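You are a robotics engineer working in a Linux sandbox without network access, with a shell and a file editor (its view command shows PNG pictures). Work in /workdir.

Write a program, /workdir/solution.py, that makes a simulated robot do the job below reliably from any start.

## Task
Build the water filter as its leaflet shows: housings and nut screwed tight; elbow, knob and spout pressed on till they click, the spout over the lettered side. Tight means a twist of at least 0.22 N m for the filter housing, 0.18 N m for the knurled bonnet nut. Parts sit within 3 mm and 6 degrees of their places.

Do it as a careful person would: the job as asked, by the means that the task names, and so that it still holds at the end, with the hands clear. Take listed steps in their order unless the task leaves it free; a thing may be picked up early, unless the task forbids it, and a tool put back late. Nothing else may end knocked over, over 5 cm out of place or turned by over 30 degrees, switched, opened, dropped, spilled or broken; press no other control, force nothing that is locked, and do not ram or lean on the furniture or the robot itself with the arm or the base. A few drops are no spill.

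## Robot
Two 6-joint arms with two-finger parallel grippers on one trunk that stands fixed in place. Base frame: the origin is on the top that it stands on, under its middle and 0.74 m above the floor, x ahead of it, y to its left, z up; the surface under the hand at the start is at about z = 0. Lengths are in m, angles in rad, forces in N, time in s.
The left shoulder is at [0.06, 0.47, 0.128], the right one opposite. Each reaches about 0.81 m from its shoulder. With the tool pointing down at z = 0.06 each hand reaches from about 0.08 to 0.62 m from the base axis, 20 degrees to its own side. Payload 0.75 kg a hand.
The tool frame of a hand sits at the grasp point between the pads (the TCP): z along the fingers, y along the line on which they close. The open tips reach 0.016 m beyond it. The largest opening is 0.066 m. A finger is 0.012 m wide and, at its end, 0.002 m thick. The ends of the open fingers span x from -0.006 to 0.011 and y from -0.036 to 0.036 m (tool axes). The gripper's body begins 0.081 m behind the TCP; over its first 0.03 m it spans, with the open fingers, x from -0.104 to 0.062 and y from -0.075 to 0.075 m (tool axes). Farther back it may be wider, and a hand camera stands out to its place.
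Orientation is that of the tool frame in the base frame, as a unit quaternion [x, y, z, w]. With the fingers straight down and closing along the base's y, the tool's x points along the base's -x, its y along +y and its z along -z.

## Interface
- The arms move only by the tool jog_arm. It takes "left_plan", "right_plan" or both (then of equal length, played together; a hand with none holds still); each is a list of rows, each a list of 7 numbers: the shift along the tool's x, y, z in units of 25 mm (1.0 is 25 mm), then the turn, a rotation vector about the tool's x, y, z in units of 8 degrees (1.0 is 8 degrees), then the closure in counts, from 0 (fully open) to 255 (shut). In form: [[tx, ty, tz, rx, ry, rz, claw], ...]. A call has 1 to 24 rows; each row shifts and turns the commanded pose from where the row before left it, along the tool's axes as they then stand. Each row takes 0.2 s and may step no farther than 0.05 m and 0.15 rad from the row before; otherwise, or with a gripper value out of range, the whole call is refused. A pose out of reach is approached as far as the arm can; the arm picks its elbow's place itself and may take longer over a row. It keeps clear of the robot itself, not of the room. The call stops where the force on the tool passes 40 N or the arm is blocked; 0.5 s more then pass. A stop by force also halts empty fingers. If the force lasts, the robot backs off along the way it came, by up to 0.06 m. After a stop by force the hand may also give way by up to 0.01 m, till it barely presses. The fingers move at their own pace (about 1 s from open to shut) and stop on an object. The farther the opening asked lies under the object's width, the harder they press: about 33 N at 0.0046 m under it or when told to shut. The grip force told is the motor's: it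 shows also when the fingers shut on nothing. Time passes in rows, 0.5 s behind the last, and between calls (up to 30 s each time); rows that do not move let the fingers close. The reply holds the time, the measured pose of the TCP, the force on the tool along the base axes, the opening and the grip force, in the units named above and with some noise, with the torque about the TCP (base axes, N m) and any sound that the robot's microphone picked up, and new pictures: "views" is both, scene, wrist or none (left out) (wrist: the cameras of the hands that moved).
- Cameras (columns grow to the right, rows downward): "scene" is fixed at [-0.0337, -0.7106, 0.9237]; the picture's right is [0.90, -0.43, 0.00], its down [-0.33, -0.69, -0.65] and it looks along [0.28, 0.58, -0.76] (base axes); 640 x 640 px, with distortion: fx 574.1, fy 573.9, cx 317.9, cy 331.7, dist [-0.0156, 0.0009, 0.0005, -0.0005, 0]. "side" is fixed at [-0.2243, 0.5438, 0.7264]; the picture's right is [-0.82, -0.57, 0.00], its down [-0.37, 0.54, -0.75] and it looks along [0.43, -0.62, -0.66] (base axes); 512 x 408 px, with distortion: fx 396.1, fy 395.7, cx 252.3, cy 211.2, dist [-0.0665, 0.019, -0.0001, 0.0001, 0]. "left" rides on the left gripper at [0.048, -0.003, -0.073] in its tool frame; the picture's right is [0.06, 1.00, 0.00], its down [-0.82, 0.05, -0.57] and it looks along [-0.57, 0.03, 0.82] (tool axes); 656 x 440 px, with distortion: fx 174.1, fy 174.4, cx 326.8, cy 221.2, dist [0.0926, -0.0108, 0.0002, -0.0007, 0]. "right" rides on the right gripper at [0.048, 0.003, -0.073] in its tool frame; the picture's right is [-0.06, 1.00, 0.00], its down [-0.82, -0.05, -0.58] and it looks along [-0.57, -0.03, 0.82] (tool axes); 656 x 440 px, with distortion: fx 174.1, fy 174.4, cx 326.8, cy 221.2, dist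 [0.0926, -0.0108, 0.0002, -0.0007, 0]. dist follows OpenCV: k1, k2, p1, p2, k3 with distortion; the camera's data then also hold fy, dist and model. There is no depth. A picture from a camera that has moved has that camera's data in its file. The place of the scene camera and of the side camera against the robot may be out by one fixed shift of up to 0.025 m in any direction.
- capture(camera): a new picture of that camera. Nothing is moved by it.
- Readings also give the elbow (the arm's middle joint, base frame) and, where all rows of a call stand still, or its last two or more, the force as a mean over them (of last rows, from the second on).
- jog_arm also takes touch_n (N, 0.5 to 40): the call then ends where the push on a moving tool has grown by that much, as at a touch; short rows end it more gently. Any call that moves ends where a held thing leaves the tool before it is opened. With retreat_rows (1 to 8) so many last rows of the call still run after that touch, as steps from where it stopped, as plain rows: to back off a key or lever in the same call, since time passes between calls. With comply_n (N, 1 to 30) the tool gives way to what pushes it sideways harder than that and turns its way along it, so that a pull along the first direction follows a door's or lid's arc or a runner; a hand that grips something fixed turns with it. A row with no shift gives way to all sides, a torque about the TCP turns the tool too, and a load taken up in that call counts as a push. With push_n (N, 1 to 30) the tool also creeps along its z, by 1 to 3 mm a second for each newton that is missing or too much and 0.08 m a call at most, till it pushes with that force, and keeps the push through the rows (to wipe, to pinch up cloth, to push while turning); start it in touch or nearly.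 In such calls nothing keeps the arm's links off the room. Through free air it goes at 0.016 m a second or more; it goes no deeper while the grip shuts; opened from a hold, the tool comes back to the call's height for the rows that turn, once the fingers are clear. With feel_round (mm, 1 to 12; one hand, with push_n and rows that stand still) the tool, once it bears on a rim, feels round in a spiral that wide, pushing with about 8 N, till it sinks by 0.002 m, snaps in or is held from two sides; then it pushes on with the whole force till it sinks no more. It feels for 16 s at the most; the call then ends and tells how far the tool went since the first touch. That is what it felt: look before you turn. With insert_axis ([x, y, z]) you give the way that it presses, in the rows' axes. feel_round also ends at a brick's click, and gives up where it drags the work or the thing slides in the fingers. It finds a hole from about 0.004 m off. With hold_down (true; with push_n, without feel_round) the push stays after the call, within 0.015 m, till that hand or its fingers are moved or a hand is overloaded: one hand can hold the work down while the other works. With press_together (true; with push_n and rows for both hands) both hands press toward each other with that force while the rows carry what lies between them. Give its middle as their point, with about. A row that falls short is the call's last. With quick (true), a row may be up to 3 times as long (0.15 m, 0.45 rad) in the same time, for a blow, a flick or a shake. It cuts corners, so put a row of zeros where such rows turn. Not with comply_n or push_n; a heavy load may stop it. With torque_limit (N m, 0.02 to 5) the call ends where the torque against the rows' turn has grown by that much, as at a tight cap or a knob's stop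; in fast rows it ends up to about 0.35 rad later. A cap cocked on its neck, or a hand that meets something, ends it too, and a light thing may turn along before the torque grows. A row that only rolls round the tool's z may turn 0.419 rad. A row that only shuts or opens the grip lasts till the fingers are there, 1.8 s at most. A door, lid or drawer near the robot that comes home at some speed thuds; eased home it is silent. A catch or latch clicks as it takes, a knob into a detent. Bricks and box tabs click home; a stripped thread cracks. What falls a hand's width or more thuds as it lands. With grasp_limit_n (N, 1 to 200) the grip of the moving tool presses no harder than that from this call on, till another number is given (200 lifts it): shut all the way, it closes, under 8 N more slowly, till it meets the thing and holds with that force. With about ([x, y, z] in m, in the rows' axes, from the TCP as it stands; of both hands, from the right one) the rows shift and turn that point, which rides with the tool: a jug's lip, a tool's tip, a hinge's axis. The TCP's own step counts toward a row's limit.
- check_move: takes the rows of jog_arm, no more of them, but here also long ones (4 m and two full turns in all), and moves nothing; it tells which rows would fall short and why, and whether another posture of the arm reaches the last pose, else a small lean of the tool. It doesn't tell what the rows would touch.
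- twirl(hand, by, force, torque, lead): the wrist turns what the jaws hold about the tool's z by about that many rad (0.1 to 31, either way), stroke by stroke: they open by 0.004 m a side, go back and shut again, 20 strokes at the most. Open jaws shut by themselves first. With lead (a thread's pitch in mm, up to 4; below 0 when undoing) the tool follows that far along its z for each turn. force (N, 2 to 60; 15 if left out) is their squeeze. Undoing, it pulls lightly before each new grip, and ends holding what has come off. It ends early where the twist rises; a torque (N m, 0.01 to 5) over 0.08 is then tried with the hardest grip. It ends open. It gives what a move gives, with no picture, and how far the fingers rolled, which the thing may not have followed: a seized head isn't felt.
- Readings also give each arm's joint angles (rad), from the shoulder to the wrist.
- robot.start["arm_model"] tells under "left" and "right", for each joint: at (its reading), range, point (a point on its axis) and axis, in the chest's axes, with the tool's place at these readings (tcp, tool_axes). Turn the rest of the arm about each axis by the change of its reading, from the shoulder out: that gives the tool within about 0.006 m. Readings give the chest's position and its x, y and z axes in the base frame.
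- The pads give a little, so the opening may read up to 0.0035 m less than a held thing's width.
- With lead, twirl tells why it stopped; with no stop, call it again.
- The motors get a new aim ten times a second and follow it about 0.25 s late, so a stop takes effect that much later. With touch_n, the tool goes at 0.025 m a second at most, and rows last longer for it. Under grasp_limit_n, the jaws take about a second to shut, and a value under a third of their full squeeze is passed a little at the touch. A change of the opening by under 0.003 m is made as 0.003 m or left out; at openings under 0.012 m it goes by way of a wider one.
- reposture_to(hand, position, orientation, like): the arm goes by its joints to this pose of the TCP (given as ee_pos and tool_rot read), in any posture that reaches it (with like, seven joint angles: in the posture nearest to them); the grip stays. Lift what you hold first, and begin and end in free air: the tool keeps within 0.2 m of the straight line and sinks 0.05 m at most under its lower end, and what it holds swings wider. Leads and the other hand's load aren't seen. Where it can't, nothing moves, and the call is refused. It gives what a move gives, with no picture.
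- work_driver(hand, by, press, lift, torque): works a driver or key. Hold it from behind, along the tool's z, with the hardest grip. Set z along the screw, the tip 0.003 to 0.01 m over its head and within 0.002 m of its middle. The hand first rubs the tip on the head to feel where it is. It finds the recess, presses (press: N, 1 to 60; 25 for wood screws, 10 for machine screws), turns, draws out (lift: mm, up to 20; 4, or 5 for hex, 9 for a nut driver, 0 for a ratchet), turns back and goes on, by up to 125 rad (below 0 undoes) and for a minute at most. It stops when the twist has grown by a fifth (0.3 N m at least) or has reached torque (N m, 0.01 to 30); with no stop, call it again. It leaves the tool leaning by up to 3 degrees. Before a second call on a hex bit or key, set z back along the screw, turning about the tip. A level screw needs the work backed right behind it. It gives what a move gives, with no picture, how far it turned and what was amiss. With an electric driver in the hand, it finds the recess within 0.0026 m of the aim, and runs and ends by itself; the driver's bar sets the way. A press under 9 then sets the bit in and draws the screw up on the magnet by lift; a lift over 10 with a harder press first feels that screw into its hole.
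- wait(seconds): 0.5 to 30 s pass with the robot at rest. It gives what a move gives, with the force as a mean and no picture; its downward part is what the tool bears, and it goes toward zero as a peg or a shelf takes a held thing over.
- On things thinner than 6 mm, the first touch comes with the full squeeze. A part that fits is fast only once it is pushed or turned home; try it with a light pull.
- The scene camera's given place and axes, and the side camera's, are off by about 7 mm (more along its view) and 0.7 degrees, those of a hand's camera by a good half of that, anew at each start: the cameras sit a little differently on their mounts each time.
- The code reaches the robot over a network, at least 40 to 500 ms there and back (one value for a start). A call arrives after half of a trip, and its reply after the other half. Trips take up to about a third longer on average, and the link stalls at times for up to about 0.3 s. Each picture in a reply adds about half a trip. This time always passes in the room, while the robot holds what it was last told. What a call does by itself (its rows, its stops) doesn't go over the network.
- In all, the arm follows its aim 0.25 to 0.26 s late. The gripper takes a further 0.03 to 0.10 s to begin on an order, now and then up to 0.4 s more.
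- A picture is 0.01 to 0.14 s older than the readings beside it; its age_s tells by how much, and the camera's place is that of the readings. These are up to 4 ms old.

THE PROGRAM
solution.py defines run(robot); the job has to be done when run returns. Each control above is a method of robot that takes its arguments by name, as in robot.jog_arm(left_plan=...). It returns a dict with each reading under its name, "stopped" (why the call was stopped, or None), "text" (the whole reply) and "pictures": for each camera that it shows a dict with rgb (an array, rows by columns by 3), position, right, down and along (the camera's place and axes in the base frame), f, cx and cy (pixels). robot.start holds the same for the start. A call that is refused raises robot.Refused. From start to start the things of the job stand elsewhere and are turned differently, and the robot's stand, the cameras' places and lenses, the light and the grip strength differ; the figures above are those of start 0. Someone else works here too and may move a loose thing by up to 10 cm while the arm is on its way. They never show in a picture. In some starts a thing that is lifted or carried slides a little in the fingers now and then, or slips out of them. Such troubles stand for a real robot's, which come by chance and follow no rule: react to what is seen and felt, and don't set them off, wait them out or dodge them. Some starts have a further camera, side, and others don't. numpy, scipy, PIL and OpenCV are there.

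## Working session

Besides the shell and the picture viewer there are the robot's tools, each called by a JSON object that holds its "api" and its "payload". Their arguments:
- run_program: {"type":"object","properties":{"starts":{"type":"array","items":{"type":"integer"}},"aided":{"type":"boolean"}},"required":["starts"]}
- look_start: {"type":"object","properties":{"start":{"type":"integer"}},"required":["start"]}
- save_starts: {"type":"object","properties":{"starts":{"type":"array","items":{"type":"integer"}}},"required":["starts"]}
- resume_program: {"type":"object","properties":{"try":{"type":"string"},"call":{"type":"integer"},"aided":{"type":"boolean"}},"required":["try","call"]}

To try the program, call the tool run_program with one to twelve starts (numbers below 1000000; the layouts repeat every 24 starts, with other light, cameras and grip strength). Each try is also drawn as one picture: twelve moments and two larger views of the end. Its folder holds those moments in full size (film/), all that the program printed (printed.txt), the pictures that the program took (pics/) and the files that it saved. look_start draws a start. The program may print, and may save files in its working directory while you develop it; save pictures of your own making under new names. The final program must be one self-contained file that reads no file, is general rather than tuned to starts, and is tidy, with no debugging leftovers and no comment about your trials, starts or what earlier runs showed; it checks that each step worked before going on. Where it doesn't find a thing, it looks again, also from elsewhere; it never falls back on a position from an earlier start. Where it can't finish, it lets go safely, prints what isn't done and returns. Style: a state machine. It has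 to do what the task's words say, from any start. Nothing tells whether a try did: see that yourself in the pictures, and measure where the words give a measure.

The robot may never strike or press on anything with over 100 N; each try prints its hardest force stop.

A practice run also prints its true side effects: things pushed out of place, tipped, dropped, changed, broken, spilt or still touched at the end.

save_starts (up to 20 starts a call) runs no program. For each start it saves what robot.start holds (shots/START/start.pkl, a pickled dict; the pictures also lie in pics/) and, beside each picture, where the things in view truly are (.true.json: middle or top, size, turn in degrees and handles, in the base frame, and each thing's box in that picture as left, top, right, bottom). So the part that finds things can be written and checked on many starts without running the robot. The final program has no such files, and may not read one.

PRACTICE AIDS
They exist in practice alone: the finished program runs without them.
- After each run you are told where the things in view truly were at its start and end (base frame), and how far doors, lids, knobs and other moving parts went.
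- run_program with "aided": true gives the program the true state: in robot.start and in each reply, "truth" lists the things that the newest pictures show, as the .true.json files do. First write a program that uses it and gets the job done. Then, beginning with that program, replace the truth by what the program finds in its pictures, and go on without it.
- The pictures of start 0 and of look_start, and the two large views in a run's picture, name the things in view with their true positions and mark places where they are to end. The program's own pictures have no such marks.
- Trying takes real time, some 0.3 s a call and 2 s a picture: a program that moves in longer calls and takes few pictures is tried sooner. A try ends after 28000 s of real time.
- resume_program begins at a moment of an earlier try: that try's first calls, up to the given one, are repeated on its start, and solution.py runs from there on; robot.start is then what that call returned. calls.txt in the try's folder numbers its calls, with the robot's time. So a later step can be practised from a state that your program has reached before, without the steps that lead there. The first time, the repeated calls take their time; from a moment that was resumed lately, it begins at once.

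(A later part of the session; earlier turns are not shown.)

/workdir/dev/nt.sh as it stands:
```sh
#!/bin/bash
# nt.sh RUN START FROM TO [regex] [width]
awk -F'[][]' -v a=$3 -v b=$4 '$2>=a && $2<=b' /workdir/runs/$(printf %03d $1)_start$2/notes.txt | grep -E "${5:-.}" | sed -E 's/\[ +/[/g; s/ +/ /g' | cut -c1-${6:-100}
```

{"api": "run_program", "payload": {"starts": [126,127,128,129,130,131,132,133,134,135], "aided": false}}

```text
start 126: the program ran to its end; ended at 1608 s after 971 calls; force stops 1, the hardest at 42 N; side effects: none; picture: runs/052_start126/film.png
truly, at the start (base frame, m): filter base middle [0.194, -0.031, 0.028], turned -84.0 degrees; green check valve middle [0.138, 0.184, 0.006], turned -69.0 degrees; red gasket middle [0.125, 0.347, 0.014], turned -107.0 degrees; pleated sediment cartridge middle [0.248, 0.187, 0.043], turned -98.0 degrees; cartridge stopper middle [0.259, -0.348, 0.024], turned -78.0 degrees; red gasket middle [0.099, 0.259, 0.014], turned -107.0 degrees; carbon cartridge middle [0.263, 0.297, 0.043], turned -58.0 degrees; cartridge stopper middle [0.264, -0.399, 0.024], turned -76.0 degrees; brass valve core middle [0.063, -0.193, 0.023], turned -80.0 degrees; spout collar middle [0.022, -0.25, 0.008], turned -57.0 degrees; inlet elbow middle [0.255, -0.281, 0.029], turned -87.0 degrees; filter housing middle [0.354, 0.106, 0.065], turned -103.0 degrees; filter housing middle [0.367, 0.241, 0.065], turned -82.0 degrees; knurled bonnet nut middle [0.337, -0.216, 0.007], turned -86.0 degrees; blue tap knob middle [0.348, -0.3, 0.012], turned -70.0 degrees; gooseneck spout middle [0.247, -0.455, 0.072], turned -86.0 degrees
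truly, at the end (base frame, m): filter base middle [0.194, -0.032, 0.028], turned -84.0 degrees; red gasket middle [0.186, 0.043, 0.033], turned 171.0 degrees; pleated sediment cartridge middle [0.186, 0.044, 0.087], turned -32.0 degrees; cartridge stopper middle [0.195, -0.04, 0.131], turned -100.0 degrees; red gasket middle [0.195, -0.04, 0.033], turned -3.0 degrees; carbon cartridge middle [0.195, -0.041, 0.087], turned -66.0 degrees; cartridge stopper middle [0.186, 0.043, 0.131], turned 80.0 degrees; spout collar middle [0.207, -0.161, 0.038], turned 143.0 degrees; inlet elbow middle [0.179, 0.109, 0.061], turned -84.0 degrees; filter housing middle [0.195, -0.041, 0.1], turned -101.0 degrees; filter housing middle [0.186, 0.044, 0.1], turned -51.0 degrees; knurled bonnet nut middle [0.202, -0.105, 0.05], turned -83.0 degrees; blue tap knob middle [0.202, -0.105, 0.078], turned -20.0 degrees; gooseneck spout middle [0.187, -0.164, 0.096], turned -81.0 degrees; fittings rack middle [0.26, -0.363, 0.011], turned -85.0 degrees; water filter leaflet middle [0.503, -0.408, 0.133], turned -88.0 degrees
The filter is built.

start 127: the program ran to its end; ended at 1682 s after 978 calls; force stops 0; side effects: none; picture: runs/052_start127/film.png
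truly, at the start (base frame, m): filter base middle [0.185, -0.054, 0.028], turned -86.0 degrees; green check valve middle [0.111, 0.176, 0.006], turned -57.0 degrees; red gasket middle [0.156, 0.348, 0.014], turned -92.0 degrees; pleated sediment cartridge middle [0.152, 0.189, 0.043], turned -92.0 degrees; cartridge stopper middle [0.203, -0.363, 0.024], turned -89.0 degrees; red gasket middle [0.153, 0.256, 0.014], turned -92.0 degrees; carbon cartridge middle [0.242, 0.258, 0.043], turned -115.0 degrees; cartridge stopper middle [0.204, -0.413, 0.024], turned -89.0 degrees; brass valve core middle [0.026, -0.191, 0.023], turned -58.0 degrees; spout collar middle [0.088, -0.199, 0.008], turned -107.0 degrees; inlet elbow middle [0.201, -0.296, 0.029], turned -89.0 degrees; filter housing middle [0.33, 0.141, 0.065], turned -111.0 degrees; filter housing middle [0.355, 0.295, 0.065], turned -83.0 degrees; knurled bonnet nut middle [0.409, -0.158, 0.007], turned -52.0 degrees; blue tap knob middle [0.307, -0.407, 0.012], turned -101.0 degrees; gooseneck spout middle [0.184, -0.468, 0.072], turned -89.0 degrees
truly, at the end (base frame, m): filter base middle [0.184, -0.053, 0.028], turned -86.0 degrees; red gasket middle [0.179, 0.023, 0.033], turned 167.0 degrees; pleated sediment cartridge middle [0.18, 0.022, 0.087], turned -14.0 degrees; cartridge stopper middle [0.184, -0.062, 0.131], turned -116.0 degrees; red gasket middle [0.185, -0.061, 0.033], turned -179.0 degrees; carbon cartridge middle [0.185, -0.062, 0.087], turned -112.0 degrees; cartridge stopper middle [0.18, 0.022, 0.131], turned 79.0 degrees; brass valve core middle [0.189, -0.127, 0.053], turned -46.0 degrees; spout collar middle [0.193, -0.183, 0.038], turned 107.0 degrees; inlet elbow middle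 [0.175, 0.088, 0.061], turned -85.0 degrees; filter housing middle [0.185, -0.062, 0.1], turned -143.0 degrees; filter housing middle [0.179, 0.023, 0.1], turned -68.0 degrees; knurled bonnet nut middle [0.189, -0.127, 0.05], turned 120.0 degrees; blue tap knob middle [0.189, -0.127, 0.078], turned -42.0 degrees; gooseneck spout middle [0.172, -0.185, 0.096], turned -85.0 degrees; fittings rack middle [0.203, -0.378, 0.011], turned -89.0 degrees
The filter is built.

start 128: the program ran to its end; ended at 1831 s after 1091 calls; force stops 1, the hardest at 40 N; side effects: none; picture: runs/052_start128/film.png
truly, at the start (base frame, m): filter base middle [0.143, -0.05, 0.028], turned -89.0 degrees; green check valve middle [0.163, 0.191, 0.006], turned -93.0 degrees; red gasket middle [0.088, 0.283, 0.014], turned -97.0 degrees; pleated sediment cartridge middle [0.273, 0.077, 0.043], turned -125.0 degrees; cartridge stopper middle [0.268, -0.328, 0.024], turned -91.0 degrees; red gasket middle [0.076, 0.192, 0.014], turned -97.0 degrees; carbon cartridge middle [0.242, 0.282, 0.043], turned -70.0 degrees; cartridge stopper middle [0.267, -0.378, 0.024], turned -91.0 degrees; brass valve core middle [0.093, -0.324, 0.023], turned -77.0 degrees; spout collar middle [0.155, -0.285, 0.008], turned -110.0 degrees; inlet elbow middle [0.269, -0.261, 0.029], turned -91.0 degrees; filter housing middle [0.358, 0.135, 0.065], turned -74.0 degrees; filter housing middle [0.341, 0.237, 0.065], turned -86.0 degrees; knurled bonnet nut middle [0.371, -0.253, 0.007], turned -105.0 degrees; blue tap knob middle [0.355, -0.415, 0.012], turned -106.0 degrees; gooseneck spout middle [0.24, -0.436, 0.072], turned -90.0 degrees
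truly, at the end (base frame, m): filter base middle [0.143, -0.049, 0.028], turned -89.0 degrees; red gasket middle [0.143, 0.028, 0.032], turned -166.0 degrees; pleated sediment cartridge middle [0.142, 0.027, 0.087], turned -65.0 degrees; cartridge stopper middle [0.142, 0.028, 0.131], turned -106.0 degrees; red gasket middle [0.144, -0.057, 0.032], turned -4.0 degrees; carbon cartridge middle [0.143, -0.058, 0.087], turned -87.0 degrees; cartridge stopper middle [0.144, -0.058, 0.131], turned -15.0 degrees; brass valve core middle [0.144, -0.123, 0.053], turned 117.0 degrees; spout collar middle [0.145, -0.179, 0.038], turned 134.0 degrees; inlet elbow middle [0.142, 0.093, 0.061], turned -89.0 degrees; filter housing middle [0.143, -0.058, 0.1], turned -80.0 degrees; filter housing middle [0.142, 0.027, 0.1], turned -45.0 degrees; knurled bonnet nut middle [0.144, -0.123, 0.05], turned -88.0 degrees; blue tap knob middle [0.144, -0.123, 0.078], turned -17.0 degrees; gooseneck spout middle [0.123, -0.179, 0.096], turned -90.0 degrees; fittings rack middle [0.266, -0.344, 0.011], turned -91.0 degrees
carbon cartridge, bring: stopped in row 5 (left hand): the held thing left the tool; the c
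The filter is built.

start 129: the program ran to its end; ended at 3601 s after 1591 calls; force stops 0; side effects: none; picture: runs/052_start129/film.png
truly, at the start (base frame, m): filter base middle [0.206, -0.041, 0.028], turned -92.0 degrees; green check valve middle [0.061, 0.041, 0.006], turned -80.0 degrees; red gasket middle [0.018, 0.188, 0.014], turned -73.0 degrees; pleated sediment cartridge middle [0.299, 0.188, 0.043], turned -79.0 degrees; cartridge stopper middle [0.239, -0.339, 0.024], turned -94.0 degrees; red gasket middle [0.045, 0.1, 0.014], turned -73.0 degrees; carbon cartridge middle [0.248, 0.286, 0.043], turned -106.0 degrees; cartridge stopper middle [0.241, -0.39, 0.024], turned -102.0 degrees; brass valve core middle [0.108, -0.339, 0.023], turned -68.0 degrees; spout collar middle [0.061, -0.257, 0.008], turned -111.0 degrees; inlet elbow middle [0.239, -0.272, 0.029], turned -91.0 degrees; filter housing middle [0.363, 0.083, 0.065], turned -70.0 degrees; filter housing middle [0.402, 0.191, 0.065], turned -118.0 degrees; knurled bonnet nut middle [0.428, -0.172, 0.007], turned -94.0 degrees; blue tap knob middle [0.348, -0.301, 0.012], turned -117.0 degrees; gooseneck spout middle [0.222, -0.46, 0.072], turned -52.0 degrees
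truly, at the end (base frame, m): filter base middle [0.206, -0.041, 0.028], turned -92.0 degrees; red gasket middle [0.205, -0.05, 0.033], turned -25.0 degrees; pleated sediment cartridge middle [0.208, 0.035, 0.087], turned -35.0 degrees; cartridge stopper middle [0.205, -0.049, 0.131], turned -143.0 degrees; red gasket middle [0.208, 0.036, 0.033], turned 175.0 degrees; carbon cartridge middle [0.205, -0.05, 0.087], turned -124.0 degrees; cartridge stopper middle [0.208, 0.035, 0.131], turned 93.0 degrees; spout collar middle [0.2, -0.17, 0.038], turned 101.0 degrees; inlet elbow middle [0.211, 0.101, 0.061], turned -91.0 degrees; filter housing middle [0.208, 0.035, 0.1], turned -16.0 degrees; filter housing middle [0.205, -0.05, 0.1], turned -126.0 degrees; knurled bonnet nut middle [0.203, -0.115, 0.05], turned 52.0 degrees; blue tap knob middle [0.203, -0.115, 0.078], turned -73.0 degrees; gooseneck spout middle [0.18, -0.171, 0.096], turned -88.0 degrees; fittings rack middle [0.237, -0.355, 0.011], turned -89.0 degrees; water filter leaflet middle [0.498, -0.428, 0.133], turned -86.0 degrees
housing, grasp: stopped in row 4 (left hand): the held thing left the tool; the commanded 
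bonnet nut, screw: it does not get tight
bonnet nut, approach: it is not where it was
bonnet nut, approach: it is not where it was
bonnet nut, approach: it is not where it was
bonnet nut, approach: it is not where it was
bonnet nut, screw: it does not get tight
The filter is built.

start 130: the program ran to its end; ended at 2107 s after 1315 calls; force stops 2, the hardest at 42 N; side effects: none; picture: runs/052_start130/film.png
truly, at the start (base frame, m): filter base middle [0.215, -0.039, 0.028], turned -79.0 degrees; green check valve middle [0.24, 0.185, 0.006], turned -55.0 degrees; red gasket middle [0.039, 0.278, 0.014], turned -72.0 degrees; pleated sediment cartridge middle [0.334, 0.074, 0.043], turned -96.0 degrees; cartridge stopper middle [0.242, -0.331, 0.024], turned -81.0 degrees; red gasket middle [0.068, 0.19, 0.014], turned -72.0 degrees; carbon cartridge middle [0.298, 0.22, 0.043], turned -93.0 degrees; cartridge stopper middle [0.25, -0.381, 0.024], turned -81.0 degrees; brass valve core middle [0.133, -0.376, 0.023], turned -87.0 degrees; spout collar middle [0.091, -0.14, 0.008], turned -83.0 degrees; inlet elbow middle [0.23, -0.265, 0.029], turned -81.0 degrees; filter housing middle [0.375, 0.198, 0.065], turned -77.0 degrees; filter housing middle [0.305, 0.301, 0.065], turned -84.0 degrees; knurled bonnet nut middle [0.342, -0.27, 0.007], turned -99.0 degrees; blue tap knob middle [0.347, -0.342, 0.012], turned -87.0 degrees; gooseneck spout middle [0.231, -0.431, 0.071], turned -94.0 degrees
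truly, at the end (base frame, m): filter base middle [0.215, -0.038, 0.028], turned -79.0 degrees; red gasket middle [0.216, -0.048, 0.032], turned 8.0 degrees; pleated sediment cartridge middle [0.2, 0.036, 0.087], turned -31.0 degrees; cartridge stopper middle [0.2, 0.036, 0.131], turned -69.0 degrees; red gasket middle [0.199, 0.037, 0.032], turned -170.0 degrees; carbon cartridge middle [0.217, -0.047, 0.087], turned -142.0 degrees; cartridge stopper middle [0.217, -0.047, 0.131], turned -5.0 degrees; brass valve core middle [0.229, -0.111, 0.053], turned -153.0 degrees; spout collar middle [0.24, -0.166, 0.038], turned 138.0 degrees; inlet elbow middle [0.187, 0.1, 0.061], turned -78.0 degrees; filter housing middle [0.216, -0.047, 0.1], turned -87.0 degrees; filter housing middle [0.2, 0.036, 0.1], turned -65.0 degrees; knurled bonnet nut middle [0.229, -0.111, 0.05], turned -79.0 degrees; blue tap knob middle [0.229, -0.111, 0.078], turned -32.0 degrees; gooseneck spout middle [0.219, -0.17, 0.096], turned -79.0 degrees; fittings rack middle [0.242, -0.347, 0.011], turned -81.0 degrees
stopper, approach: stopped in row 2 (right hand): the force on the tool passed its limit a
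stopper, approach: stopped in row 2 (right hand): the force on the tool passed its limit a
housing, insert: it does not go in
valve core, insert: it does not go in
valve core, press: it does not go home
valve core, set_down: it has slipped in the fingers
The filter is built.

start 131: the program ran to its end; ended at 1785 s after 1039 calls; force stops 2, the hardest at 40 N; side effects: none; picture: runs/052_start131/film.png
truly, at the start (base frame, m): filter base middle [0.166, -0.03, 0.028], turned -104.0 degrees; red gasket middle [0.031, 0.29, 0.014], turned -84.0 degrees; pleated sediment cartridge middle [0.169, 0.23, 0.043], turned -79.0 degrees; cartridge stopper middle [0.249, -0.358, 0.024], turned -86.0 degrees; red gasket middle [0.04, 0.199, 0.014], turned -84.0 degrees; carbon cartridge middle [0.287, 0.281, 0.043], turned -107.0 degrees; cartridge stopper middle [0.253, -0.408, 0.024], turned -86.0 degrees; brass valve core middle [0.12, -0.349, 0.023], turned -101.0 degrees; spout collar middle [0.047, -0.174, 0.008], turned -95.0 degrees; inlet elbow middle [0.244, -0.291, 0.029], turned -86.0 degrees; filter housing middle [0.347, 0.101, 0.065], turned -104.0 degrees; filter housing middle [0.381, 0.226, 0.065], turned -112.0 degrees; knurled bonnet nut middle [0.384, -0.286, 0.007], turned -88.0 degrees; blue tap knob middle [0.36, -0.34, 0.012], turned -108.0 degrees; gooseneck spout middle [0.236, -0.465, 0.072], turned -86.0 degrees; fittings rack middle [0.25, -0.373, 0.011], turned -86.0 degrees
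truly, at the end (base frame, m): filter base middle [0.167, -0.03, 0.028], turned -105.0 degrees; red gasket middle [0.164, -0.038, 0.032], turned -22.0 degrees; pleated sediment cartridge middle [0.186, 0.043, 0.087], turned -34.0 degrees; cartridge stopper middle [0.164, -0.04, 0.131], turned -132.0 degrees; red gasket middle [0.185, 0.044, 0.032], turned -40.0 degrees; carbon cartridge middle [0.164, -0.039, 0.087], turned -107.0 degrees; cartridge stopper middle [0.186, 0.043, 0.131], turned 32.0 degrees; brass valve core middle [0.148, -0.102, 0.053], turned 44.0 degrees; spout collar middle [0.134, -0.156, 0.038], turned 148.0 degrees; inlet elbow middle [0.202, 0.107, 0.061], turned -105.0 degrees; filter housing middle [0.164, -0.039, 0.1], turned -93.0 degrees; filter housing middle [0.186, 0.043, 0.1], turned -82.0 degrees; knurled bonnet nut middle [0.148, -0.102, 0.05], turned -90.0 degrees; blue tap knob middle [0.148, -0.102, 0.078], turned -62.0 degrees; gooseneck spout middle [0.113, -0.151, 0.096], turned -103.0 degrees; fittings rack middle [0.249, -0.373, 0.011], turned -86.0 degrees
stopper, insert: it does not go in
valve core, insert: it does not go in
The filter is built.

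start 132: the program ran to its end; ended at 1609 s after 1071 calls; force stops 0; side effects: none; picture: runs/052_start132/film.png
truly, at the start (base frame, m): filter base middle [0.18, -0.042, 0.028], turned -79.0 degrees; green check valve middle [0.048, 0.157, 0.006], turned -60.0 degrees; red gasket middle [0.112, 0.324, 0.014], turned -60.0 degrees; pleated sediment cartridge middle [0.234, 0.188, 0.043], turned -91.0 degrees; cartridge stopper middle [0.226, -0.398, 0.024], turned -90.0 degrees; red gasket middle [0.158, 0.244, 0.014], turned -60.0 degrees; carbon cartridge middle [0.354, 0.167, 0.043], turned -86.0 degrees; cartridge stopper middle [0.225, -0.448, 0.024], turned -90.0 degrees; brass valve core middle [0.092, -0.36, 0.023], turned -64.0 degrees; spout collar middle [0.025, -0.217, 0.008], turned -66.0 degrees; inlet elbow middle [0.226, -0.33, 0.029], turned -90.0 degrees; filter housing middle [0.365, 0.065, 0.065], turned -113.0 degrees; filter housing middle [0.408, 0.291, 0.065], turned -124.0 degrees; knurled bonnet nut middle [0.272, -0.249, 0.007], turned -113.0 degrees; blue tap knob middle [0.345, -0.292, 0.012], turned -107.0 degrees; gooseneck spout middle [0.199, -0.506, 0.072], turned -91.0 degrees
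truly, at the end (base frame, m): filter base middle [0.179, -0.04, 0.028], turned -79.0 degrees; green check valve middle [0.155, 0.091, 0.036], turned 40.0 degrees; red gasket middle [0.164, 0.034, 0.032], turned -171.0 degrees; pleated sediment cartridge middle [0.166, 0.034, 0.087], turned -34.0 degrees; cartridge stopper middle [0.166, 0.034, 0.131], turned -78.0 degrees; red gasket middle [0.18, -0.049, 0.032], turned 3.0 degrees; carbon cartridge middle [0.181, -0.049, 0.087], turned -105.0 degrees; cartridge stopper middle [0.181, -0.049, 0.131], turned -123.0 degrees; brass valve core middle [0.193, -0.113, 0.053], turned 153.0 degrees; spout collar middle [0.203, -0.168, 0.038], turned 156.0 degrees; inlet elbow middle [0.153, 0.099, 0.061], turned -79.0 degrees; filter housing middle [0.181, -0.049, 0.1], turned -121.0 degrees; filter housing middle [0.165, 0.034, 0.1], turned -102.0 degrees; knurled bonnet nut middle [0.193, -0.113, 0.05], turned -104.0 degrees; blue tap knob middle [0.193, -0.113, 0.078], turned -51.0 degrees; gooseneck spout middle [0.182, -0.172, 0.096], turned -81.0 degrees
The filter is built.

start 133: the program ran to its end; ended at 1515 s after 957 calls; force stops 0; side effects: none; picture: runs/052_start133/film.png
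truly, at the start (base frame, m): filter base middle [0.159, -0.036, 0.028], turned -75.0 degrees; green check valve middle [0.027, 0.091, 0.006], turned -89.0 degrees; red gasket middle [0.04, 0.329, 0.014], turned -57.0 degrees; pleated sediment cartridge middle [0.185, 0.204, 0.043], turned -107.0 degrees; cartridge stopper middle [0.238, -0.378, 0.024], turned -91.0 degrees; red gasket middle [0.09, 0.252, 0.014], turned -57.0 degrees; carbon cartridge middle [0.269, 0.292, 0.043], turned -62.0 degrees; cartridge stopper middle [0.237, -0.428, 0.024], turned -91.0 degrees; brass valve core middle [0.284, -0.251, 0.023], turned -52.0 degrees; spout collar middle [0.152, -0.251, 0.008], turned -69.0 degrees; inlet elbow middle [0.239, -0.311, 0.029], turned -91.0 degrees; filter housing middle [0.367, 0.192, 0.065], turned -64.0 degrees; filter housing middle [0.381, 0.307, 0.065], turned -74.0 degrees; knurled bonnet nut middle [0.31, -0.186, 0.007], turned -111.0 degrees; blue tap knob middle [0.331, -0.328, 0.012], turned -64.0 degrees; gooseneck spout middle [0.214, -0.483, 0.072], turned -91.0 degrees
truly, at the end (base frame, m): filter base middle [0.159, -0.038, 0.028], turned -75.0 degrees; green check valve middle [0.124, 0.091, 0.036], turned -107.0 degrees; red gasket middle [0.161, -0.046, 0.032], turned -155.0 degrees; pleated sediment cartridge middle [0.139, 0.036, 0.087], turned -17.0 degrees; cartridge stopper middle [0.161, -0.047, 0.131], turned -92.0 degrees; red gasket middle [0.139, 0.036, 0.032], turned -153.0 degrees; carbon cartridge middle [0.161, -0.046, 0.087], turned -137.0 degrees; cartridge stopper middle [0.139, 0.036, 0.131], turned 16.0 degrees; brass valve core middle [0.178, -0.109, 0.053], turned -7.0 degrees; spout collar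 middle [0.193, -0.163, 0.038], turned -175.0 degrees; inlet elbow middle [0.122, 0.099, 0.061], turned -74.0 degrees; filter housing middle [0.161, -0.046, 0.1], turned -142.0 degrees; filter housing middle [0.139, 0.036, 0.1], turned -48.0 degrees; knurled bonnet nut middle [0.178, -0.109, 0.05], turned -98.0 degrees; blue tap knob middle [0.178, -0.109, 0.078], turned -4.0 degrees; gooseneck spout middle [0.172, -0.169, 0.096], turned -73.0 degrees
The filter is built.

start 134: the program ran to its end; ended at 1741 s after 1016 calls; force stops 1, the hardest at 40 N; side effects: none; picture: runs/052_start134/film.png
truly, at the start (base frame, m): filter base middle [0.14, -0.053, 0.028], turned -101.0 degrees; green check valve middle [0.174, 0.188, 0.006], turned -115.0 degrees; red gasket middle [0.096, 0.338, 0.014], turned -81.0 degrees; pleated sediment cartridge middle [0.274, 0.182, 0.043], turned -101.0 degrees; cartridge stopper middle [0.259, -0.361, 0.024], turned -89.0 degrees; red gasket middle [0.11, 0.247, 0.014], turned -81.0 degrees; carbon cartridge middle [0.217, 0.242, 0.043], turned -94.0 degrees; cartridge stopper middle [0.26, -0.411, 0.024], turned -89.0 degrees; brass valve core middle [0.027, -0.309, 0.023], turned -91.0 degrees; spout collar middle [0.124, -0.305, 0.008], turned -86.0 degrees; inlet elbow middle [0.258, -0.293, 0.029], turned -89.0 degrees; filter housing middle [0.354, 0.074, 0.065], turned -97.0 degrees; filter housing middle [0.311, 0.283, 0.065], turned -86.0 degrees; knurled bonnet nut middle [0.331, -0.203, 0.007], turned -124.0 degrees; blue tap knob middle [0.358, -0.275, 0.012], turned -96.0 degrees; gooseneck spout middle [0.24, -0.466, 0.072], turned -89.0 degrees
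truly, at the end (base frame, m): filter base middle [0.14, -0.054, 0.028], turned -101.0 degrees; green check valve middle [0.166, 0.078, 0.036], turned -159.0 degrees; red gasket middle [0.138, -0.064, 0.033], turned -1.0 degrees; pleated sediment cartridge middle [0.155, 0.021, 0.087], turned -53.0 degrees; cartridge stopper middle [0.139, -0.062, 0.131], turned -131.0 degrees; red gasket middle [0.155, 0.02, 0.032], turned -40.0 degrees; carbon cartridge middle [0.139, -0.063, 0.087], turned 89.0 degrees; cartridge stopper middle [0.154, 0.02, 0.131], turned 125.0 degrees; brass valve core middle [0.125, -0.126, 0.053], turned 102.0 degrees; spout collar middle [0.114, -0.182, 0.038], turned 83.0 degrees; inlet elbow middle [0.168, 0.085, 0.061], turned -102.0 degrees; filter housing middle [0.138, -0.063, 0.1], turned -114.0 degrees; filter housing middle [0.155, 0.021, 0.1], turned -73.0 degrees; knurled bonnet nut middle [0.125, -0.126, 0.05], turned -48.0 degrees; blue tap knob middle [0.125, -0.126, 0.078], turned -33.0 degrees; gooseneck spout middle [0.093, -0.178, 0.096], turned -100.0 degrees
bonnet nut, approach: it is not where it was
The filter is built.

start 135: the program ran to its end; ended at 3231 s after 1670 calls; force stops 1, the hardest at 40 N; side effects: none; picture: runs/052_start135/film.png
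truly, at the start (base frame, m): filter base middle [0.21, -0.058, 0.028], turned -92.0 degrees; green check valve middle [0.097, 0.031, 0.006], turned -54.0 degrees; red gasket middle [0.007, 0.211, 0.014], turned -73.0 degrees; pleated sediment cartridge middle [0.23, 0.182, 0.043], turned -94.0 degrees; cartridge stopper middle [0.255, -0.432, 0.024], turned -87.0 degrees; red gasket middle [0.033, 0.123, 0.014], turned -73.0 degrees; carbon cartridge middle [0.313, 0.201, 0.043], turned -104.0 degrees; cartridge stopper middle [0.292, -0.508, 0.033], turned -146.0 degrees; brass valve core middle [0.048, -0.248, 0.023], turned -96.0 degrees; spout collar middle [0.132, -0.278, 0.008], turned -102.0 degrees; inlet elbow middle [0.246, -0.466, 0.03], turned 106.0 degrees; filter housing middle [0.407, 0.188, 0.065], turned -100.0 degrees; filter housing middle [0.335, 0.281, 0.065], turned -107.0 degrees; knurled bonnet nut middle [0.334, -0.251, 0.007], turned -82.0 degrees; blue tap knob middle [0.329, -0.312, 0.012], turned -90.0 degrees; gooseneck spout middle [0.232, -0.536, 0.021], turned -158.0 degrees
truly, at the end (base frame, m): filter base middle [0.214, -0.053, 0.028], turned -91.0 degrees; red gasket middle [0.215, 0.022, 0.032], turned 178.0 degrees; pleated sediment cartridge middle [0.215, 0.022, 0.087], turned -35.0 degrees; cartridge stopper middle [0.215, 0.022, 0.131], turned -71.0 degrees; red gasket middle [0.214, -0.062, 0.033], turned 8.0 degrees; carbon cartridge middle [0.213, -0.063, 0.087], turned 180.0 degrees; cartridge stopper middle [0.214, -0.062, 0.131], turned 75.0 degrees; brass valve core middle [0.213, -0.128, 0.053], turned -103.0 degrees; spout collar middle [0.212, -0.183, 0.038], turned 134.0 degrees; inlet elbow middle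 [0.216, 0.088, 0.061], turned -90.0 degrees; filter housing middle [0.214, -0.062, 0.1], turned -91.0 degrees; filter housing middle [0.215, 0.023, 0.1], turned -82.0 degrees; knurled bonnet nut middle [0.213, -0.127, 0.05], turned -94.0 degrees; blue tap knob middle [0.213, -0.128, 0.078], turned -47.0 degrees; gooseneck spout middle [0.191, -0.183, 0.096], turned -92.0 degrees; fittings rack middle [0.256, -0.445, 0.011], turned -75.0 degrees
stopper, grasp: the fingers did not close on it
stopper, insert: it has given way in the fingers
bonnet nut, screw: stopped in row 6 (right hand): the held thing left the tool; the comman
collar, approach: it is not where it was
spout, bring: stopped in row 5 (right hand): the held thing left the tool; the commanded p
The filter is built.
```

```bash
cd /workdir; export OMP_NUM_THREADS=1 OPENBLAS_NUM_THREADS=1; cp -r src bak/src_052; for s in $(seq 126 135); do d=runs/052_start$s; echo "$s snaps $(grep -c 'SAID.*snap' $d/notes.txt) cracks $(grep -c 'SAID.*crack' $d/notes.txt) pecks $(grep -c '  peck' $d/notes.txt) slid $(grep -c SLID $d/notes.txt) torques: $(awk '/  turn/{for(i=1;i<=NF;i++) if($i=="T") t=$(i+1); if(t>m)m=t} /== inspect (housing|bonnet)/{printf "%s/%s ",t,m; m=0}' $d/notes.txt)"; done; (cd dev; python mk.py 52 >/dev/null); grep -nE "== .*bonnet|TROUBLE|STUDY bon|INSPECT bon|SWEEP|  end" runs/052_start129/notes.txt | sed -E 's/\[ +/[/g; s/ +/ /g; s/array//g; s/real.*//' | cut -c1-110 | tail -62
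```

```text
126 snaps 3 cracks 0 pecks 7 slid 3 torques: 0.45/0.6 0.48/0.48 0.41/0.41 
127 snaps 3 cracks 0 pecks 7 slid 4 torques: 0.5/0.58 0.55/0.55 0.46/0.46 
128 snaps 3 cracks 0 pecks 1 slid 0 torques: 0.44/0.44 0.5/0.61 0.39/0.39 
129 snaps 3 cracks 0 pecks 10 slid 3 torques: 0.49/0.49 0.45/0.49 0.43/0.43 
130 snaps 3 cracks 0 pecks 68 slid 4 torques: 0.45/0.45 0.48/0.52 0.24/0.33 
131 snaps 3 cracks 0 pecks 69 slid 1 torques: 0.42/0.42 0.45/0.5 0.13/0.35 
132 snaps 3 cracks 0 pecks 8 slid 0 torques: 0.48/0.73 0.43/0.5 0.45/0.45 
133 snaps 3 cracks 0 pecks 16 slid 0 torques: 0.58/0.58 0.46/0.65 0.41/0.41 
134 snaps 3 cracks 0 pecks 5 slid 1 torques: 0.5/0.67 0.42/0.59 0.39/0.39 
135 snaps 3 cracks 0 pecks 7 slid 1 torques: 0.43/0.52 0.49/0.49 0.43/0.43 
843:[780] end 48.8 [-2.5 -2.1 14.9] [-0.27 0.3 -0.08]
844:[780] == release bonnet nut t 1547.0 
846:[783] == fasten bonnet nut t 1552.4 
847:[783] == screw bonnet nut t 1552.4 
848:[783] SWEEP right -20.0 13
963:[920] TROUBLE it does not get tight
964:[920] == recover bonnet nut t 1872.3 
965:[926] == choose bonnet nut t 1880.8 
966:[926] == search bonnet nut t 1880.8 
994:[975] STUDY bonnet nut 0.36 (([162., 26., 46.]), 90)
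995:[975] == choose bonnet nut t 2031.5 
996:[975] == choose_grip bonnet nut t 2031.5 
998:[977] == approach bonnet nut t None 
1001:[981] TROUBLE it is not where it was
1002:[981] == recover bonnet nut t 2067.8 
1003:[987] == choose bonnet nut t 2075.7 
1004:[987] == search bonnet nut t 2075.7 
1016:[1011] STUDY bonnet nut 0.41 (([166., 11., 47.]), 90)
1017:[1011] == choose bonnet nut t 2140.6 
1018:[1011] == choose_grip bonnet nut t 2140.6 
1021:[1016] == approach bonnet nut t None 
1024:[1019] TROUBLE it is not where it was
1025:[1019] == recover bonnet nut t 2191.2 
1026:[1025] == choose bonnet nut t 2199.0 
1027:[1025] == search bonnet nut t 2199.0 
1048:[1062] STUDY bonnet nut 0.4 (([161., 18., 46.]), 90)
1049:[1062] == choose bonnet nut t 2293.1 
1050:[1062] == choose_grip bonnet nut t 2293.1 
1053:[1066] == approach bonnet nut t None 
1056:[1069] TROUBLE it is not where it was
1057:[1069] == recover bonnet nut t 2342.4 
1058:[1075] == choose bonnet nut t 2350.4 
1059:[1075] == search bonnet nut t 2350.4 
1075:[1112] STUDY bonnet nut 0.6 (([166., 25., 47.]), 90)
1076:[1112] == choose bonnet nut t 2446.0 
1077:[1112] == choose_grip bonnet nut t 2446.0 
1080:[1117] == approach bonnet nut t None 
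1083:[1120] TROUBLE it is not where it was
1084:[1120] == recover bonnet nut t 2483.6 
1085:[1126] == choose bonnet nut t 2491.7 
1086:[1126] == search bonnet nut t 2491.7 
1106:[1164] STUDY bonnet nut -inf False
1112:[1178] INSPECT bonnet nut 0.4 [0.1 0.5 0.8 0.1 -0.5 0.3] at seat 0.41
1113:[1178] == choose bonnet nut t 2632.0 
1114:[1178] == fasten bonnet nut t 2632.0 
1115:[1178] == screw bonnet nut t 2632.0 
1116:[1178] SWEEP right -20.0 13
1235:[1319] TROUBLE it does not get tight
1236:[1319] == recover bonnet nut t 2959.7 
1237:[1325] == choose bonnet nut t 2968.2 
1238:[1325] == search bonnet nut t 2968.2 
1258:[1366] STUDY bonnet nut 0.25 (([202., -111., 51.]), 2)
1259:[1366] == choose bonnet nut t 3079.6 
1260:[1366] == fasten bonnet nut t 3079.6 
1261:[1366] == screw bonnet nut t 3079.6 
1262:[1366] SWEEP right -20.0 13
1316:[1430] == inspect bonnet nut t 3232.8 
1321:[1443] INSPECT bonnet nut 0.45 [0.2 0.2 0.5 -0.4 -0.7 0.2] at seat 0.45
1322:[1443] == choose bonnet nut t 3260.7 
1362:[1471] end 65.6 [1.3 4.3 23.9] [-0.19 -0.02 0.01]
1405:[1504] end 30.8 [1.5 1.2 9.5] [-0.2 0.17 -0.04]
1459:[1548] end 34.5 [-0.6 0.3 3.9] [-0.05 0.12 0.01]
```

```bash
cd /workdir && dev/nt.sh 52 129 770 812 'sink|turn|creep' 100 | head -40; echo ...; dev/nt.sh 52 129 812 920 'turn' 100 | awk 'NR%4==0'; echo; dev/nt.sh 52 129 1178 1319 'turn' 100 | awk 'NR%6==0'; echo; dev/nt.sh 52 129 1366 1431 'turn' 100; for s in 130 131; do echo $s; awk '/== screw bonnet/{p=1} /== inspect bonnet/{p=0} p&&/  turn|SWEEP/' runs/052_start$s/notes.txt | sed -E 's/\[ +/[/g; s/ +/ /g' | tail -15; done
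```

```text
[770] sink [-0.2 -0.1 65.8] 0.1 [0.9 0.7 10.7] [-0.31 0.23 -0.09]
[771] sink [0.4 -0.6 63.5] 0.1 [-1. 1.3 5.6] [-0.28 0.2 -0.1 ]
[772] sink [0.4 -0.3 61.1] 0.1 [0.7 1.2 4.8] [-0.25 0.21 -0.09]
[773] sink [0.4 -0.4 58.4] 0.1 [0.1 0.9 4.7] [-0.24 0.2 -0.09]
[774] sink [0.3 -0.4 56.5] 0.1 [0.5 0.2 6.3] [-0.31 0.18 -0.05]
[775] sink [0.5 -0.3 54.1] 0.1 [0.2 0.7 5.8] [-0.28 0.15 -0.12]
[776] sink [0.8 -0.4 52.2] 0.1 [1.1 1.2 4.9] [-0.24 0.18 -0.1 ]
[777] sink [1.4 -0.7 50.2] 0.1 [0.3 0.8 5. ] [-0.28 0.2 -0.11]
[778] sink [1.4 -0.6 50.2] 0.1 [1.1 -0.5 3.9] [-0.1 0.16 -0.08]
[779] sink [1.2 -0.4 48.7] 0.1 [-0.1 1.9 11.9] [-0.26 0.31 -0.07]
[780] sink [1.2 -0.5 48.7] 0.1 [-2.5 -2.1 14.9] [-0.27 0.3 -0.08]
[786] creep [-0.6 -0.2 -6.9]
[787] creep [-0.7 -0.5 -1.4]
[788] creep [0.5 -0.2 -0.4]
[790] turn 645 [-0.3 -0.3 52.7] T -0.09 [5.1 10.8 -1. ] 0.0334 19.1
[791] turn 600 [-0.2 -0.1 52.3] T -0.07 [-3. -9.7 2.4] 0.0334 19.4
[793] creep [0.3 -0.3 -3.8]
[794] creep [0.1 -0.7 -1.4]
[795] creep [0.3 -0.3 -0.5]
[797] turn 645 [-0.2 0. 53. ] T -0.12 [6.3 10.2 0.8] 0.0334 16.9
[798] turn 600 [-0.2 0.1 52.6] T -0.17 [-2.5 -9. 2.6] 0.0334 16.7
[800] creep [-0.3 -0. -4. ]
[801] creep [-0.4 -0.4 -0.3]
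[803] turn 645 [0.3 0.2 52.7] T -0.1 [5.5 10.3 0.8] 0.0334 17.1
[804] turn 600 [0.1 0. 52.3] T -0.06 [-2.9 -11.5 5.4] 0.0336 17.5
[806] creep [-0.1 0.7 -3.1]
[807] creep [-0.5 -0.6 -0.7]
[809] turn 645 [-0.2 0.3 52.8] T -0.12 [6. 9.9 0.4] 0.0334 17.5
[810] turn 600 [-0.3 0.2 52.4] T -0.08 [-2.8 -8.6 3.4] 0.0334 17.1
[812] creep [0.3 0.4 -3.3]
...
[822] turn 600 [0.2 0.2 51.4] T -0.1 [-3.1 -10.1 2.5] 0.0334 16.9
[834] turn 600 [-0.2 0.5 51.9] T -0.09 [-1.7 -8.2 1.8] 0.0333 16.8
[846] turn 600 [0.1 -0.3 51.4] T -0.12 [-3. -9.8 2.4] 0.0326 17.3
[858] turn 600 [-0.6 0.7 53. ] T -0.17 [-2. -7.3 1.2] 0.0326 17.4
[870] turn 600 [0.5 -0.2 48.7] T 0.11 [-2.7 -9.1 0.8] 0.033 15.6
[882] turn 600 [1.2 -0.8 49.7] T 0.06 [-3.3 -9.9 1.7] 0.0326 16.7
[894] turn 600 [0.8 -0.9 48. ] T 0.08 [-1.8 -9.4 1.1] 0.0325 16.4
[906] turn 600 [0.5 -0.2 48.8] T 0.02 [-2.9 -11. 0.2] 0.0326 16.7
[918] turn 600 [0.6 -0.5 49. ] T -0.04 [-3.5 -10.5 2.2] 0.0326 16.7

[1198] turn 495 [0.7 -0.4 47.2] T -0.12 [-2.6 -7.5 0.7] 0.0326 17.0
[1217] turn 495 [1.1 -0.9 47.6] T -0.06 [-1.5 -9.3 0.5] 0.0326 16.4
[1236] turn 495 [1.1 -0.7 47.3] T -0.05 [-3.7 -8.7 -0.4] 0.0328 15.6
[1255] turn 495 [1.4 -1.3 47.8] T -0.06 [-3.8 -10.3 1.1] 0.0326 16.2
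[1273] turn 495 [1. -0.7 45.9] T -0.0 [-3.7 -10.7 1. ] 0.0328 16.8
[1292] turn 495 [1.3 -1. 48.9] T 0.01 [-2. -7.1 2.4] 0.0328 16.6
[1310] turn 495 [1.2 -1.3 47.8] T -0.08 [-2.1 -8.9 1.2] 0.033 16.8

[1372] turn 540 [3.7 0.4 48.8] T 0.13 [6.1 6.8 1. ] 0.0333 17.7
[1373] turn 495 [5.1 -5.7 45.2] T -0.12 [-6. -14.7 4.2] 0.0323 15.7
[1378] turn 540 [0.4 0.4 50.2] T 0.09 [6.9 12.6 -2.7] 0.0333 18.7
[1379] turn 495 [1.7 -2. 48. ] T -0.01 [-2.9 -6. 2.5] 0.0326 17.4
[1384] turn 540 [1.9 0. 49.4] T 0.09 [5.8 8.9 -0.5] 0.0333 18.0
[1385] turn 495 [1.8 -1.9 47.4] T -0.12 [-2.1 -11.3 0.8] 0.0328 16.8
[1390] turn 540 [1. 0.1 49.5] T 0.11 [7.2 11.4 -2.5] 0.0333 18.8
[1391] turn 495 [1.7 -1.7 47.5] T -0.08 [-2.4 -8.2 1.4] 0.033 17.3
[1396] turn 540 [0.5 0.3 49.5] T 0.12 [5.8 7.9 -3.4] 0.0333 18.7
[1397] turn 495 [0.8 -0.4 47.6] T -0.07 [-2.6 -10.9 0.6] 0.033 15.6
[1402] turn 540 [0.4 0.3 48.8] T 0.11 [7.8 12.4 -3. ] 0.0333 17.7
[1403] turn 495 [1.3 -1.6 46.9] T -0.0 [-3.8 -8. 3.7] 0.033 15.9
[1408] turn 540 [-0. 0.4 49.3] T 0.12 [6.5 10.7 -1.5] 0.0333 17.8
[1409] turn 495 [0.9 -0.8 47.1] T -0.06 [-2.4 -8.7 0.8] 0.033 15.3
[1414] turn 540 [0.4 0.2 49.4] T 0.3 [6.3 11.1 -1.7] 0.0333 18.4
[1419] turn 584 [-0.1 -0. 50.9] T 0.15 [7.7 10. 1.1] 0.0328 28.7
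[1420] turn 583 [-0.1 0.1 50.9] T 0.0 [7. 9.3 0.3] 0.0326 29.0
[1421] turn 582 [0.2 0.2 50.9] T 0.01 [5.6 8.4 -0.7] 0.0325 29.0
[1422] turn 581 [0.2 0.2 50.8] T 0.18 [6.7 8.6 1.9] 0.0325 29.3
[1423] turn 580 [0. 0.1 50.8] T 0.2 [7.2 10. 0.2] 0.0325 28.9
[1424] turn 579 [-0.1 0. 50.8] T 0.21 [6.3 9.5 -0.1] 0.0325 29.3
[1425] turn 578 [-0.1 0.1 50.8] T 0.31 [6.5 10.1 1.8] 0.0323 28.9
[1426] turn 577 [0.1 0.3 50.7] T 0.3 [7. 8.7 -0.1] 0.0323 29.0
[1427] turn 576 [0.1 0.3 50.8] T 0.31 [7.6 8.2 1.7] 0.0323 29.0
[1428] turn 575 [0.4 0.4 50.7] T 0.43 [4.9 6.6 0.2] 0.0323 28.5
130
[1121] turn 390 [0.2 -0.6 52.3] T -0.1 [-3.3 -10.2 3.8] 0.0328 19.5
[1126] turn 435 [-0.1 -0.4 52.3] T -0.14 [7.1 11.8 -2.3] 0.0328 19.6
[1127] turn 390 [-0.1 -0.4 52. ] T -0.14 [-2.4 -8. -0.4] 0.0328 19.2
[1132] turn 435 [0.9 -0.3 52.4] T -0.01 [6.3 8.8 -0.4] 0.0331 18.5
[1133] turn 390 [1.2 -1.9 51.3] T 0.24 [-3.2 -9.7 3.9] 0.0331 18.1
[1138] turn 479 [-0.3 -0. 53.1] T 0.12 [8. 12. 0.] 0.0328 32.9
[1139] turn 478 [-0.3 -0. 53. ] T 0.17 [6.3 10.7 -1.7] 0.0328 33.0
[1140] turn 477 [-0.3 0. 53. ] T 0.24 [7.9 12.4 -1.3] 0.0328 33.2
[1141] turn 476 [-0.4 0.1 53. ] T 0.2 [7.3 9.9 1. ] 0.0328 33.0
[1142] turn 475 [-0.4 0.1 53. ] T 0.19 [6.1 7.3 0.6] 0.0328 32.9
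[1143] turn 474 [-0.3 0.1 53.1] T 0.28 [7.1 12. -0.2] 0.0328 33.1
[1144] turn 473 [-0.3 0.1 53. ] T 0.21 [8.4 11. -1. ] 0.0328 33.0
[1145] turn 472 [-0.5 -0.1 52.8] T 0.22 [7.9 12.4 -0.1] 0.0328 32.7
[1146] turn 471 [-0.5 -0.2 52.8] T 0.33 [7.8 9.4 1.9] 0.0328 32.9
[1147] turn 470 [-0.5 -0.2 52.7] T 0.24 [7.9 10.9 -0.7] 0.0328 32.4
131
[862] turn 375 [1. -1.1 51.4] T -0.17 [0.6 -9.4 2.7] 0.0324 19.6
[867] turn 420 [0.9 0.1 52.5] T -0.12 [3.4 8.2 0.1] 0.0328 19.3
[868] turn 375 [0.6 -0.3 52. ] T 0.07 [-0.2 -12.1 3.7] 0.0328 19.1
[873] turn 420 [1.5 -0.1 52.5] T -0.02 [1.6 6.4 -3.8] 0.0324 19.3
[874] turn 375 [2.2 -2.2 50.1] T 0.16 [-1.5 -10.9 0.3] 0.0336 19.5
[879] turn 464 [0. 0.3 54.3] T 0.07 [5.8 11.8 -1.6] 0.0332 33.2
[880] turn 463 [0. 0.3 54.2] T 0.13 [5.3 10.5 -0.5] 0.0332 32.5
[881] turn 462 [-0.2 0.1 54.1] T 0.15 [5.5 10.6 -1.2] 0.0332 33.4
[882] turn 461 [-0.2 0.2 54.1] T 0.35 [5.3 9.7 0.7] 0.0332 33.3
[883] turn 460 [-0.1 0.2 53.8] T 0.19 [5.4 9. 0.3] 0.0332 33.1
[884] turn 459 [-0. 0.2 53.8] T 0.2 [4.5 9.9 1.4] 0.0332 32.8
[885] turn 458 [-0. 0.3 53.8] T 0.19 [4.2 9.4 0.7] 0.0332 33.1
[886] turn 457 [-0.2 0.2 53.7] T 0.09 [4.1 9. 2.3] 0.0328 33.4
[887] turn 456 [-0. 0.3 53.5] T 0.09 [4.3 8. -0.1] 0.0328 32.6
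[888] turn 455 [0.1 0.3 53.5] T 0.13 [4.5 9.3 1.4] 0.0328 33.2
```

```bash
cd /workdir && for s in $(seq 126 135); do echo "$s $(awk '/ == insert/{k=$4} /  end /{printf "%s:%s ",substr(k,1,4),$3} /  pressed/{printf "p%s ",$3}' runs/052_start$s/notes.txt)"; done; for s in 126 127 128 132 133 134 135; do echo "$s $(awk '/== screw bonnet/{p=1} /== inspect bonnet/{p=0} p&&/  turn/{gsub(/[][]/," "); printf "%s/%s ",$6,$8}' runs/052_start$s/notes.txt | tr ' ' '\n' | tail -16 | tr '\n' ' ')"; done
```

```text
126 chec:50.4 elbo:45.3 gask:44.7 p30.0 gask:44.0 p29.9 sedi:43.9 carb:44.6 stop:123.1 p120.1 stop:119.5 p120.2 hous:40.7 hous:40.1 valv:41.5 p30.7 bonn:47.8 knob:67.0 coll:30.4 spou:36.6 
127 chec:49.6 elbo:47.2 gask:44.4 p30.3 gask:44.2 p30.5 sedi:43.6 carb:43.3 stop:123.6 p120.5 stop:122.5 p120.1 hous:40.4 hous:40.2 valv:42.2 p31.2 bonn:50.0 knob:67.3 coll:30.4 spou:36.3 
128 chec:49.5 elbo:44.2 gask:43.6 p29.4 gask:44.8 p29.8 sedi:43.8 carb:43.9 stop:119.6 p119.8 stop:120.6 p119.7 hous:41.0 hous:41.0 valv:40.0 p30.5 bonn:48.8 knob:69.9 p65.9 coll:30.4 spou:35.7 
129 chec:50.4 elbo:47.3 gask:43.9 p30.0 gask:42.7 p29.5 sedi:42.9 carb:43.1 stop:124.8 p119.7 stop:122.3 p120.5 hous:41.4 hous:39.9 valv:41.3 p31.1 bonn:48.8 knob:65.6 coll:30.8 spou:34.5 
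130 chec:50.4 elbo:47.4 gask:43.0 p29.4 gask:44.7 p29.9 sedi:44.2 carb:43.7 stop:121.0 p119.4 stop:122.3 p119.9 hous:41.6 hous:41.2 valv:44.8 p24.8 valv:45.6 p30.5 bonn:48.6 knob:70.0 p65.4 coll:29.9 spou:35.5 
131 chec:49.2 elbo:47.7 gask:44.3 p29.6 gask:43.4 p30.2 sedi:44.0 carb:43.3 stop:119.2 p119.5 stop:120.8 p120.0 hous:41.1 hous:41.1 valv:40.7 p31.3 bonn:48.8 knob:66.6 coll:30.5 spou:34.8 
132 chec:51.1 elbo:47.5 gask:43.6 p30.3 gask:42.8 p29.9 sedi:43.3 carb:43.8 stop:120.0 p119.8 stop:122.4 p121.2 hous:40.1 hous:39.6 valv:43.0 p31.7 bonn:48.0 knob:67.0 coll:30.8 spou:35.8 
133 chec:50.2 elbo:46.9 gask:42.9 p29.5 gask:44.7 p30.1 sedi:43.8 carb:43.9 stop:121.5 p119.2 stop:124.9 p120.3 hous:41.6 hous:41.4 valv:42.2 p30.7 bonn:48.8 knob:67.5 coll:30.6 spou:35.3 
134 chec:50.8 elbo:45.9 gask:44.7 p30.0 gask:43.6 p30.3 sedi:44.5 carb:44.0 stop:118.9 p119.5 stop:120.4 p119.9 hous:41.3 hous:40.1 valv:40.4 p31.1 bonn:48.6 knob:65.9 coll:30.6 spou:35.7 
135 chec:50.7 elbo:47.4 gask:43.7 p30.0 gask:44.0 p30.4 sedi:43.6 carb:44.8 stop:122.4 p120.0 stop:115.4 p121.1 hous:41.3 hous:41.0 valv:41.3 p30.5 bonn:48.7 knob:66.6 coll:30.2 spou:36.2 
126 52./-0.05 51.8/-0.08 50.6/-0.04 50.7/-0.13 52.6/-0.13 52./-0.11 51.9/-0.06 51.5/-0.11 51./0.05 49.4/0.2 52.3/0.12 52.3/0.22 52.2/0.16 52.2/0.26 52.2/0.36 52.1/0.41 
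127 50.3/-0.02 52.2/0.1 50.2/-0.13 51.2/0.14 48.9/-0.08 51./0.14 49./-0.08 50.7/0.14 49./-0.05 50.9/0.17 53.8/0.04 53.7/0.08 53.8/0.14 53.7/0.21 53.6/0.27 53.6/0.46 
128 52.1/-0.08 53.4/-0.05 53.3/-0.14 53.6/-0.05 53.4/-0.07 52.5/-0.04 52.2/0.17 53.9/0.15 53.9/0.17 54./0.19 54./0.21 53.9/0.11 53.9/0.31 53.9/0.19 53.8/0.32 53.8/0.39 
132 51.5/-0.09 53.2/-0.11 53.2/-0.03 52.7/-0.1 52.5/-0.09 51.4/-0.0 51.3/-0.09 52./0.04 50.6/0.27 52.6/0.09 52.6/0.29 52.5/0.34 52.5/0.35 52.3/0.38 52.5/0.32 52.5/0.45 
133 54./-0.08 53.9/-0.07 53./-0.0 52.8/-0.1 51.9/0.04 51.6/-0.1 53.3/0.05 53.1/-0.14 53.1/-0.07 52.6/-0.06 53.4/-0.03 52.3/0.21 53.1/0.21 53.1/0.35 53./0.37 53./0.41 
134 53.3/0.18 53.3/0.19 53.3/0.23 53.4/0.21 53.4/0.21 53.4/0.24 54./0.11 53.9/-0.06 53.9/0.04 53.9/0.13 53.9/0.22 54./0.23 53.9/0.32 53.9/0.26 54./0.3 53.8/0.39 
135 46.8/0.14 50./0.13 47.9/-0.03 50.1/0.05 48.3/0.06 49.8/0.12 47.9/-0.01 48.7/0.15 46.6/-0.1 48.8/0.26 50.2/0.05 50.1/0.13 50.1/0.17 50.1/0.21 50.1/0.36 50./0.43 
```

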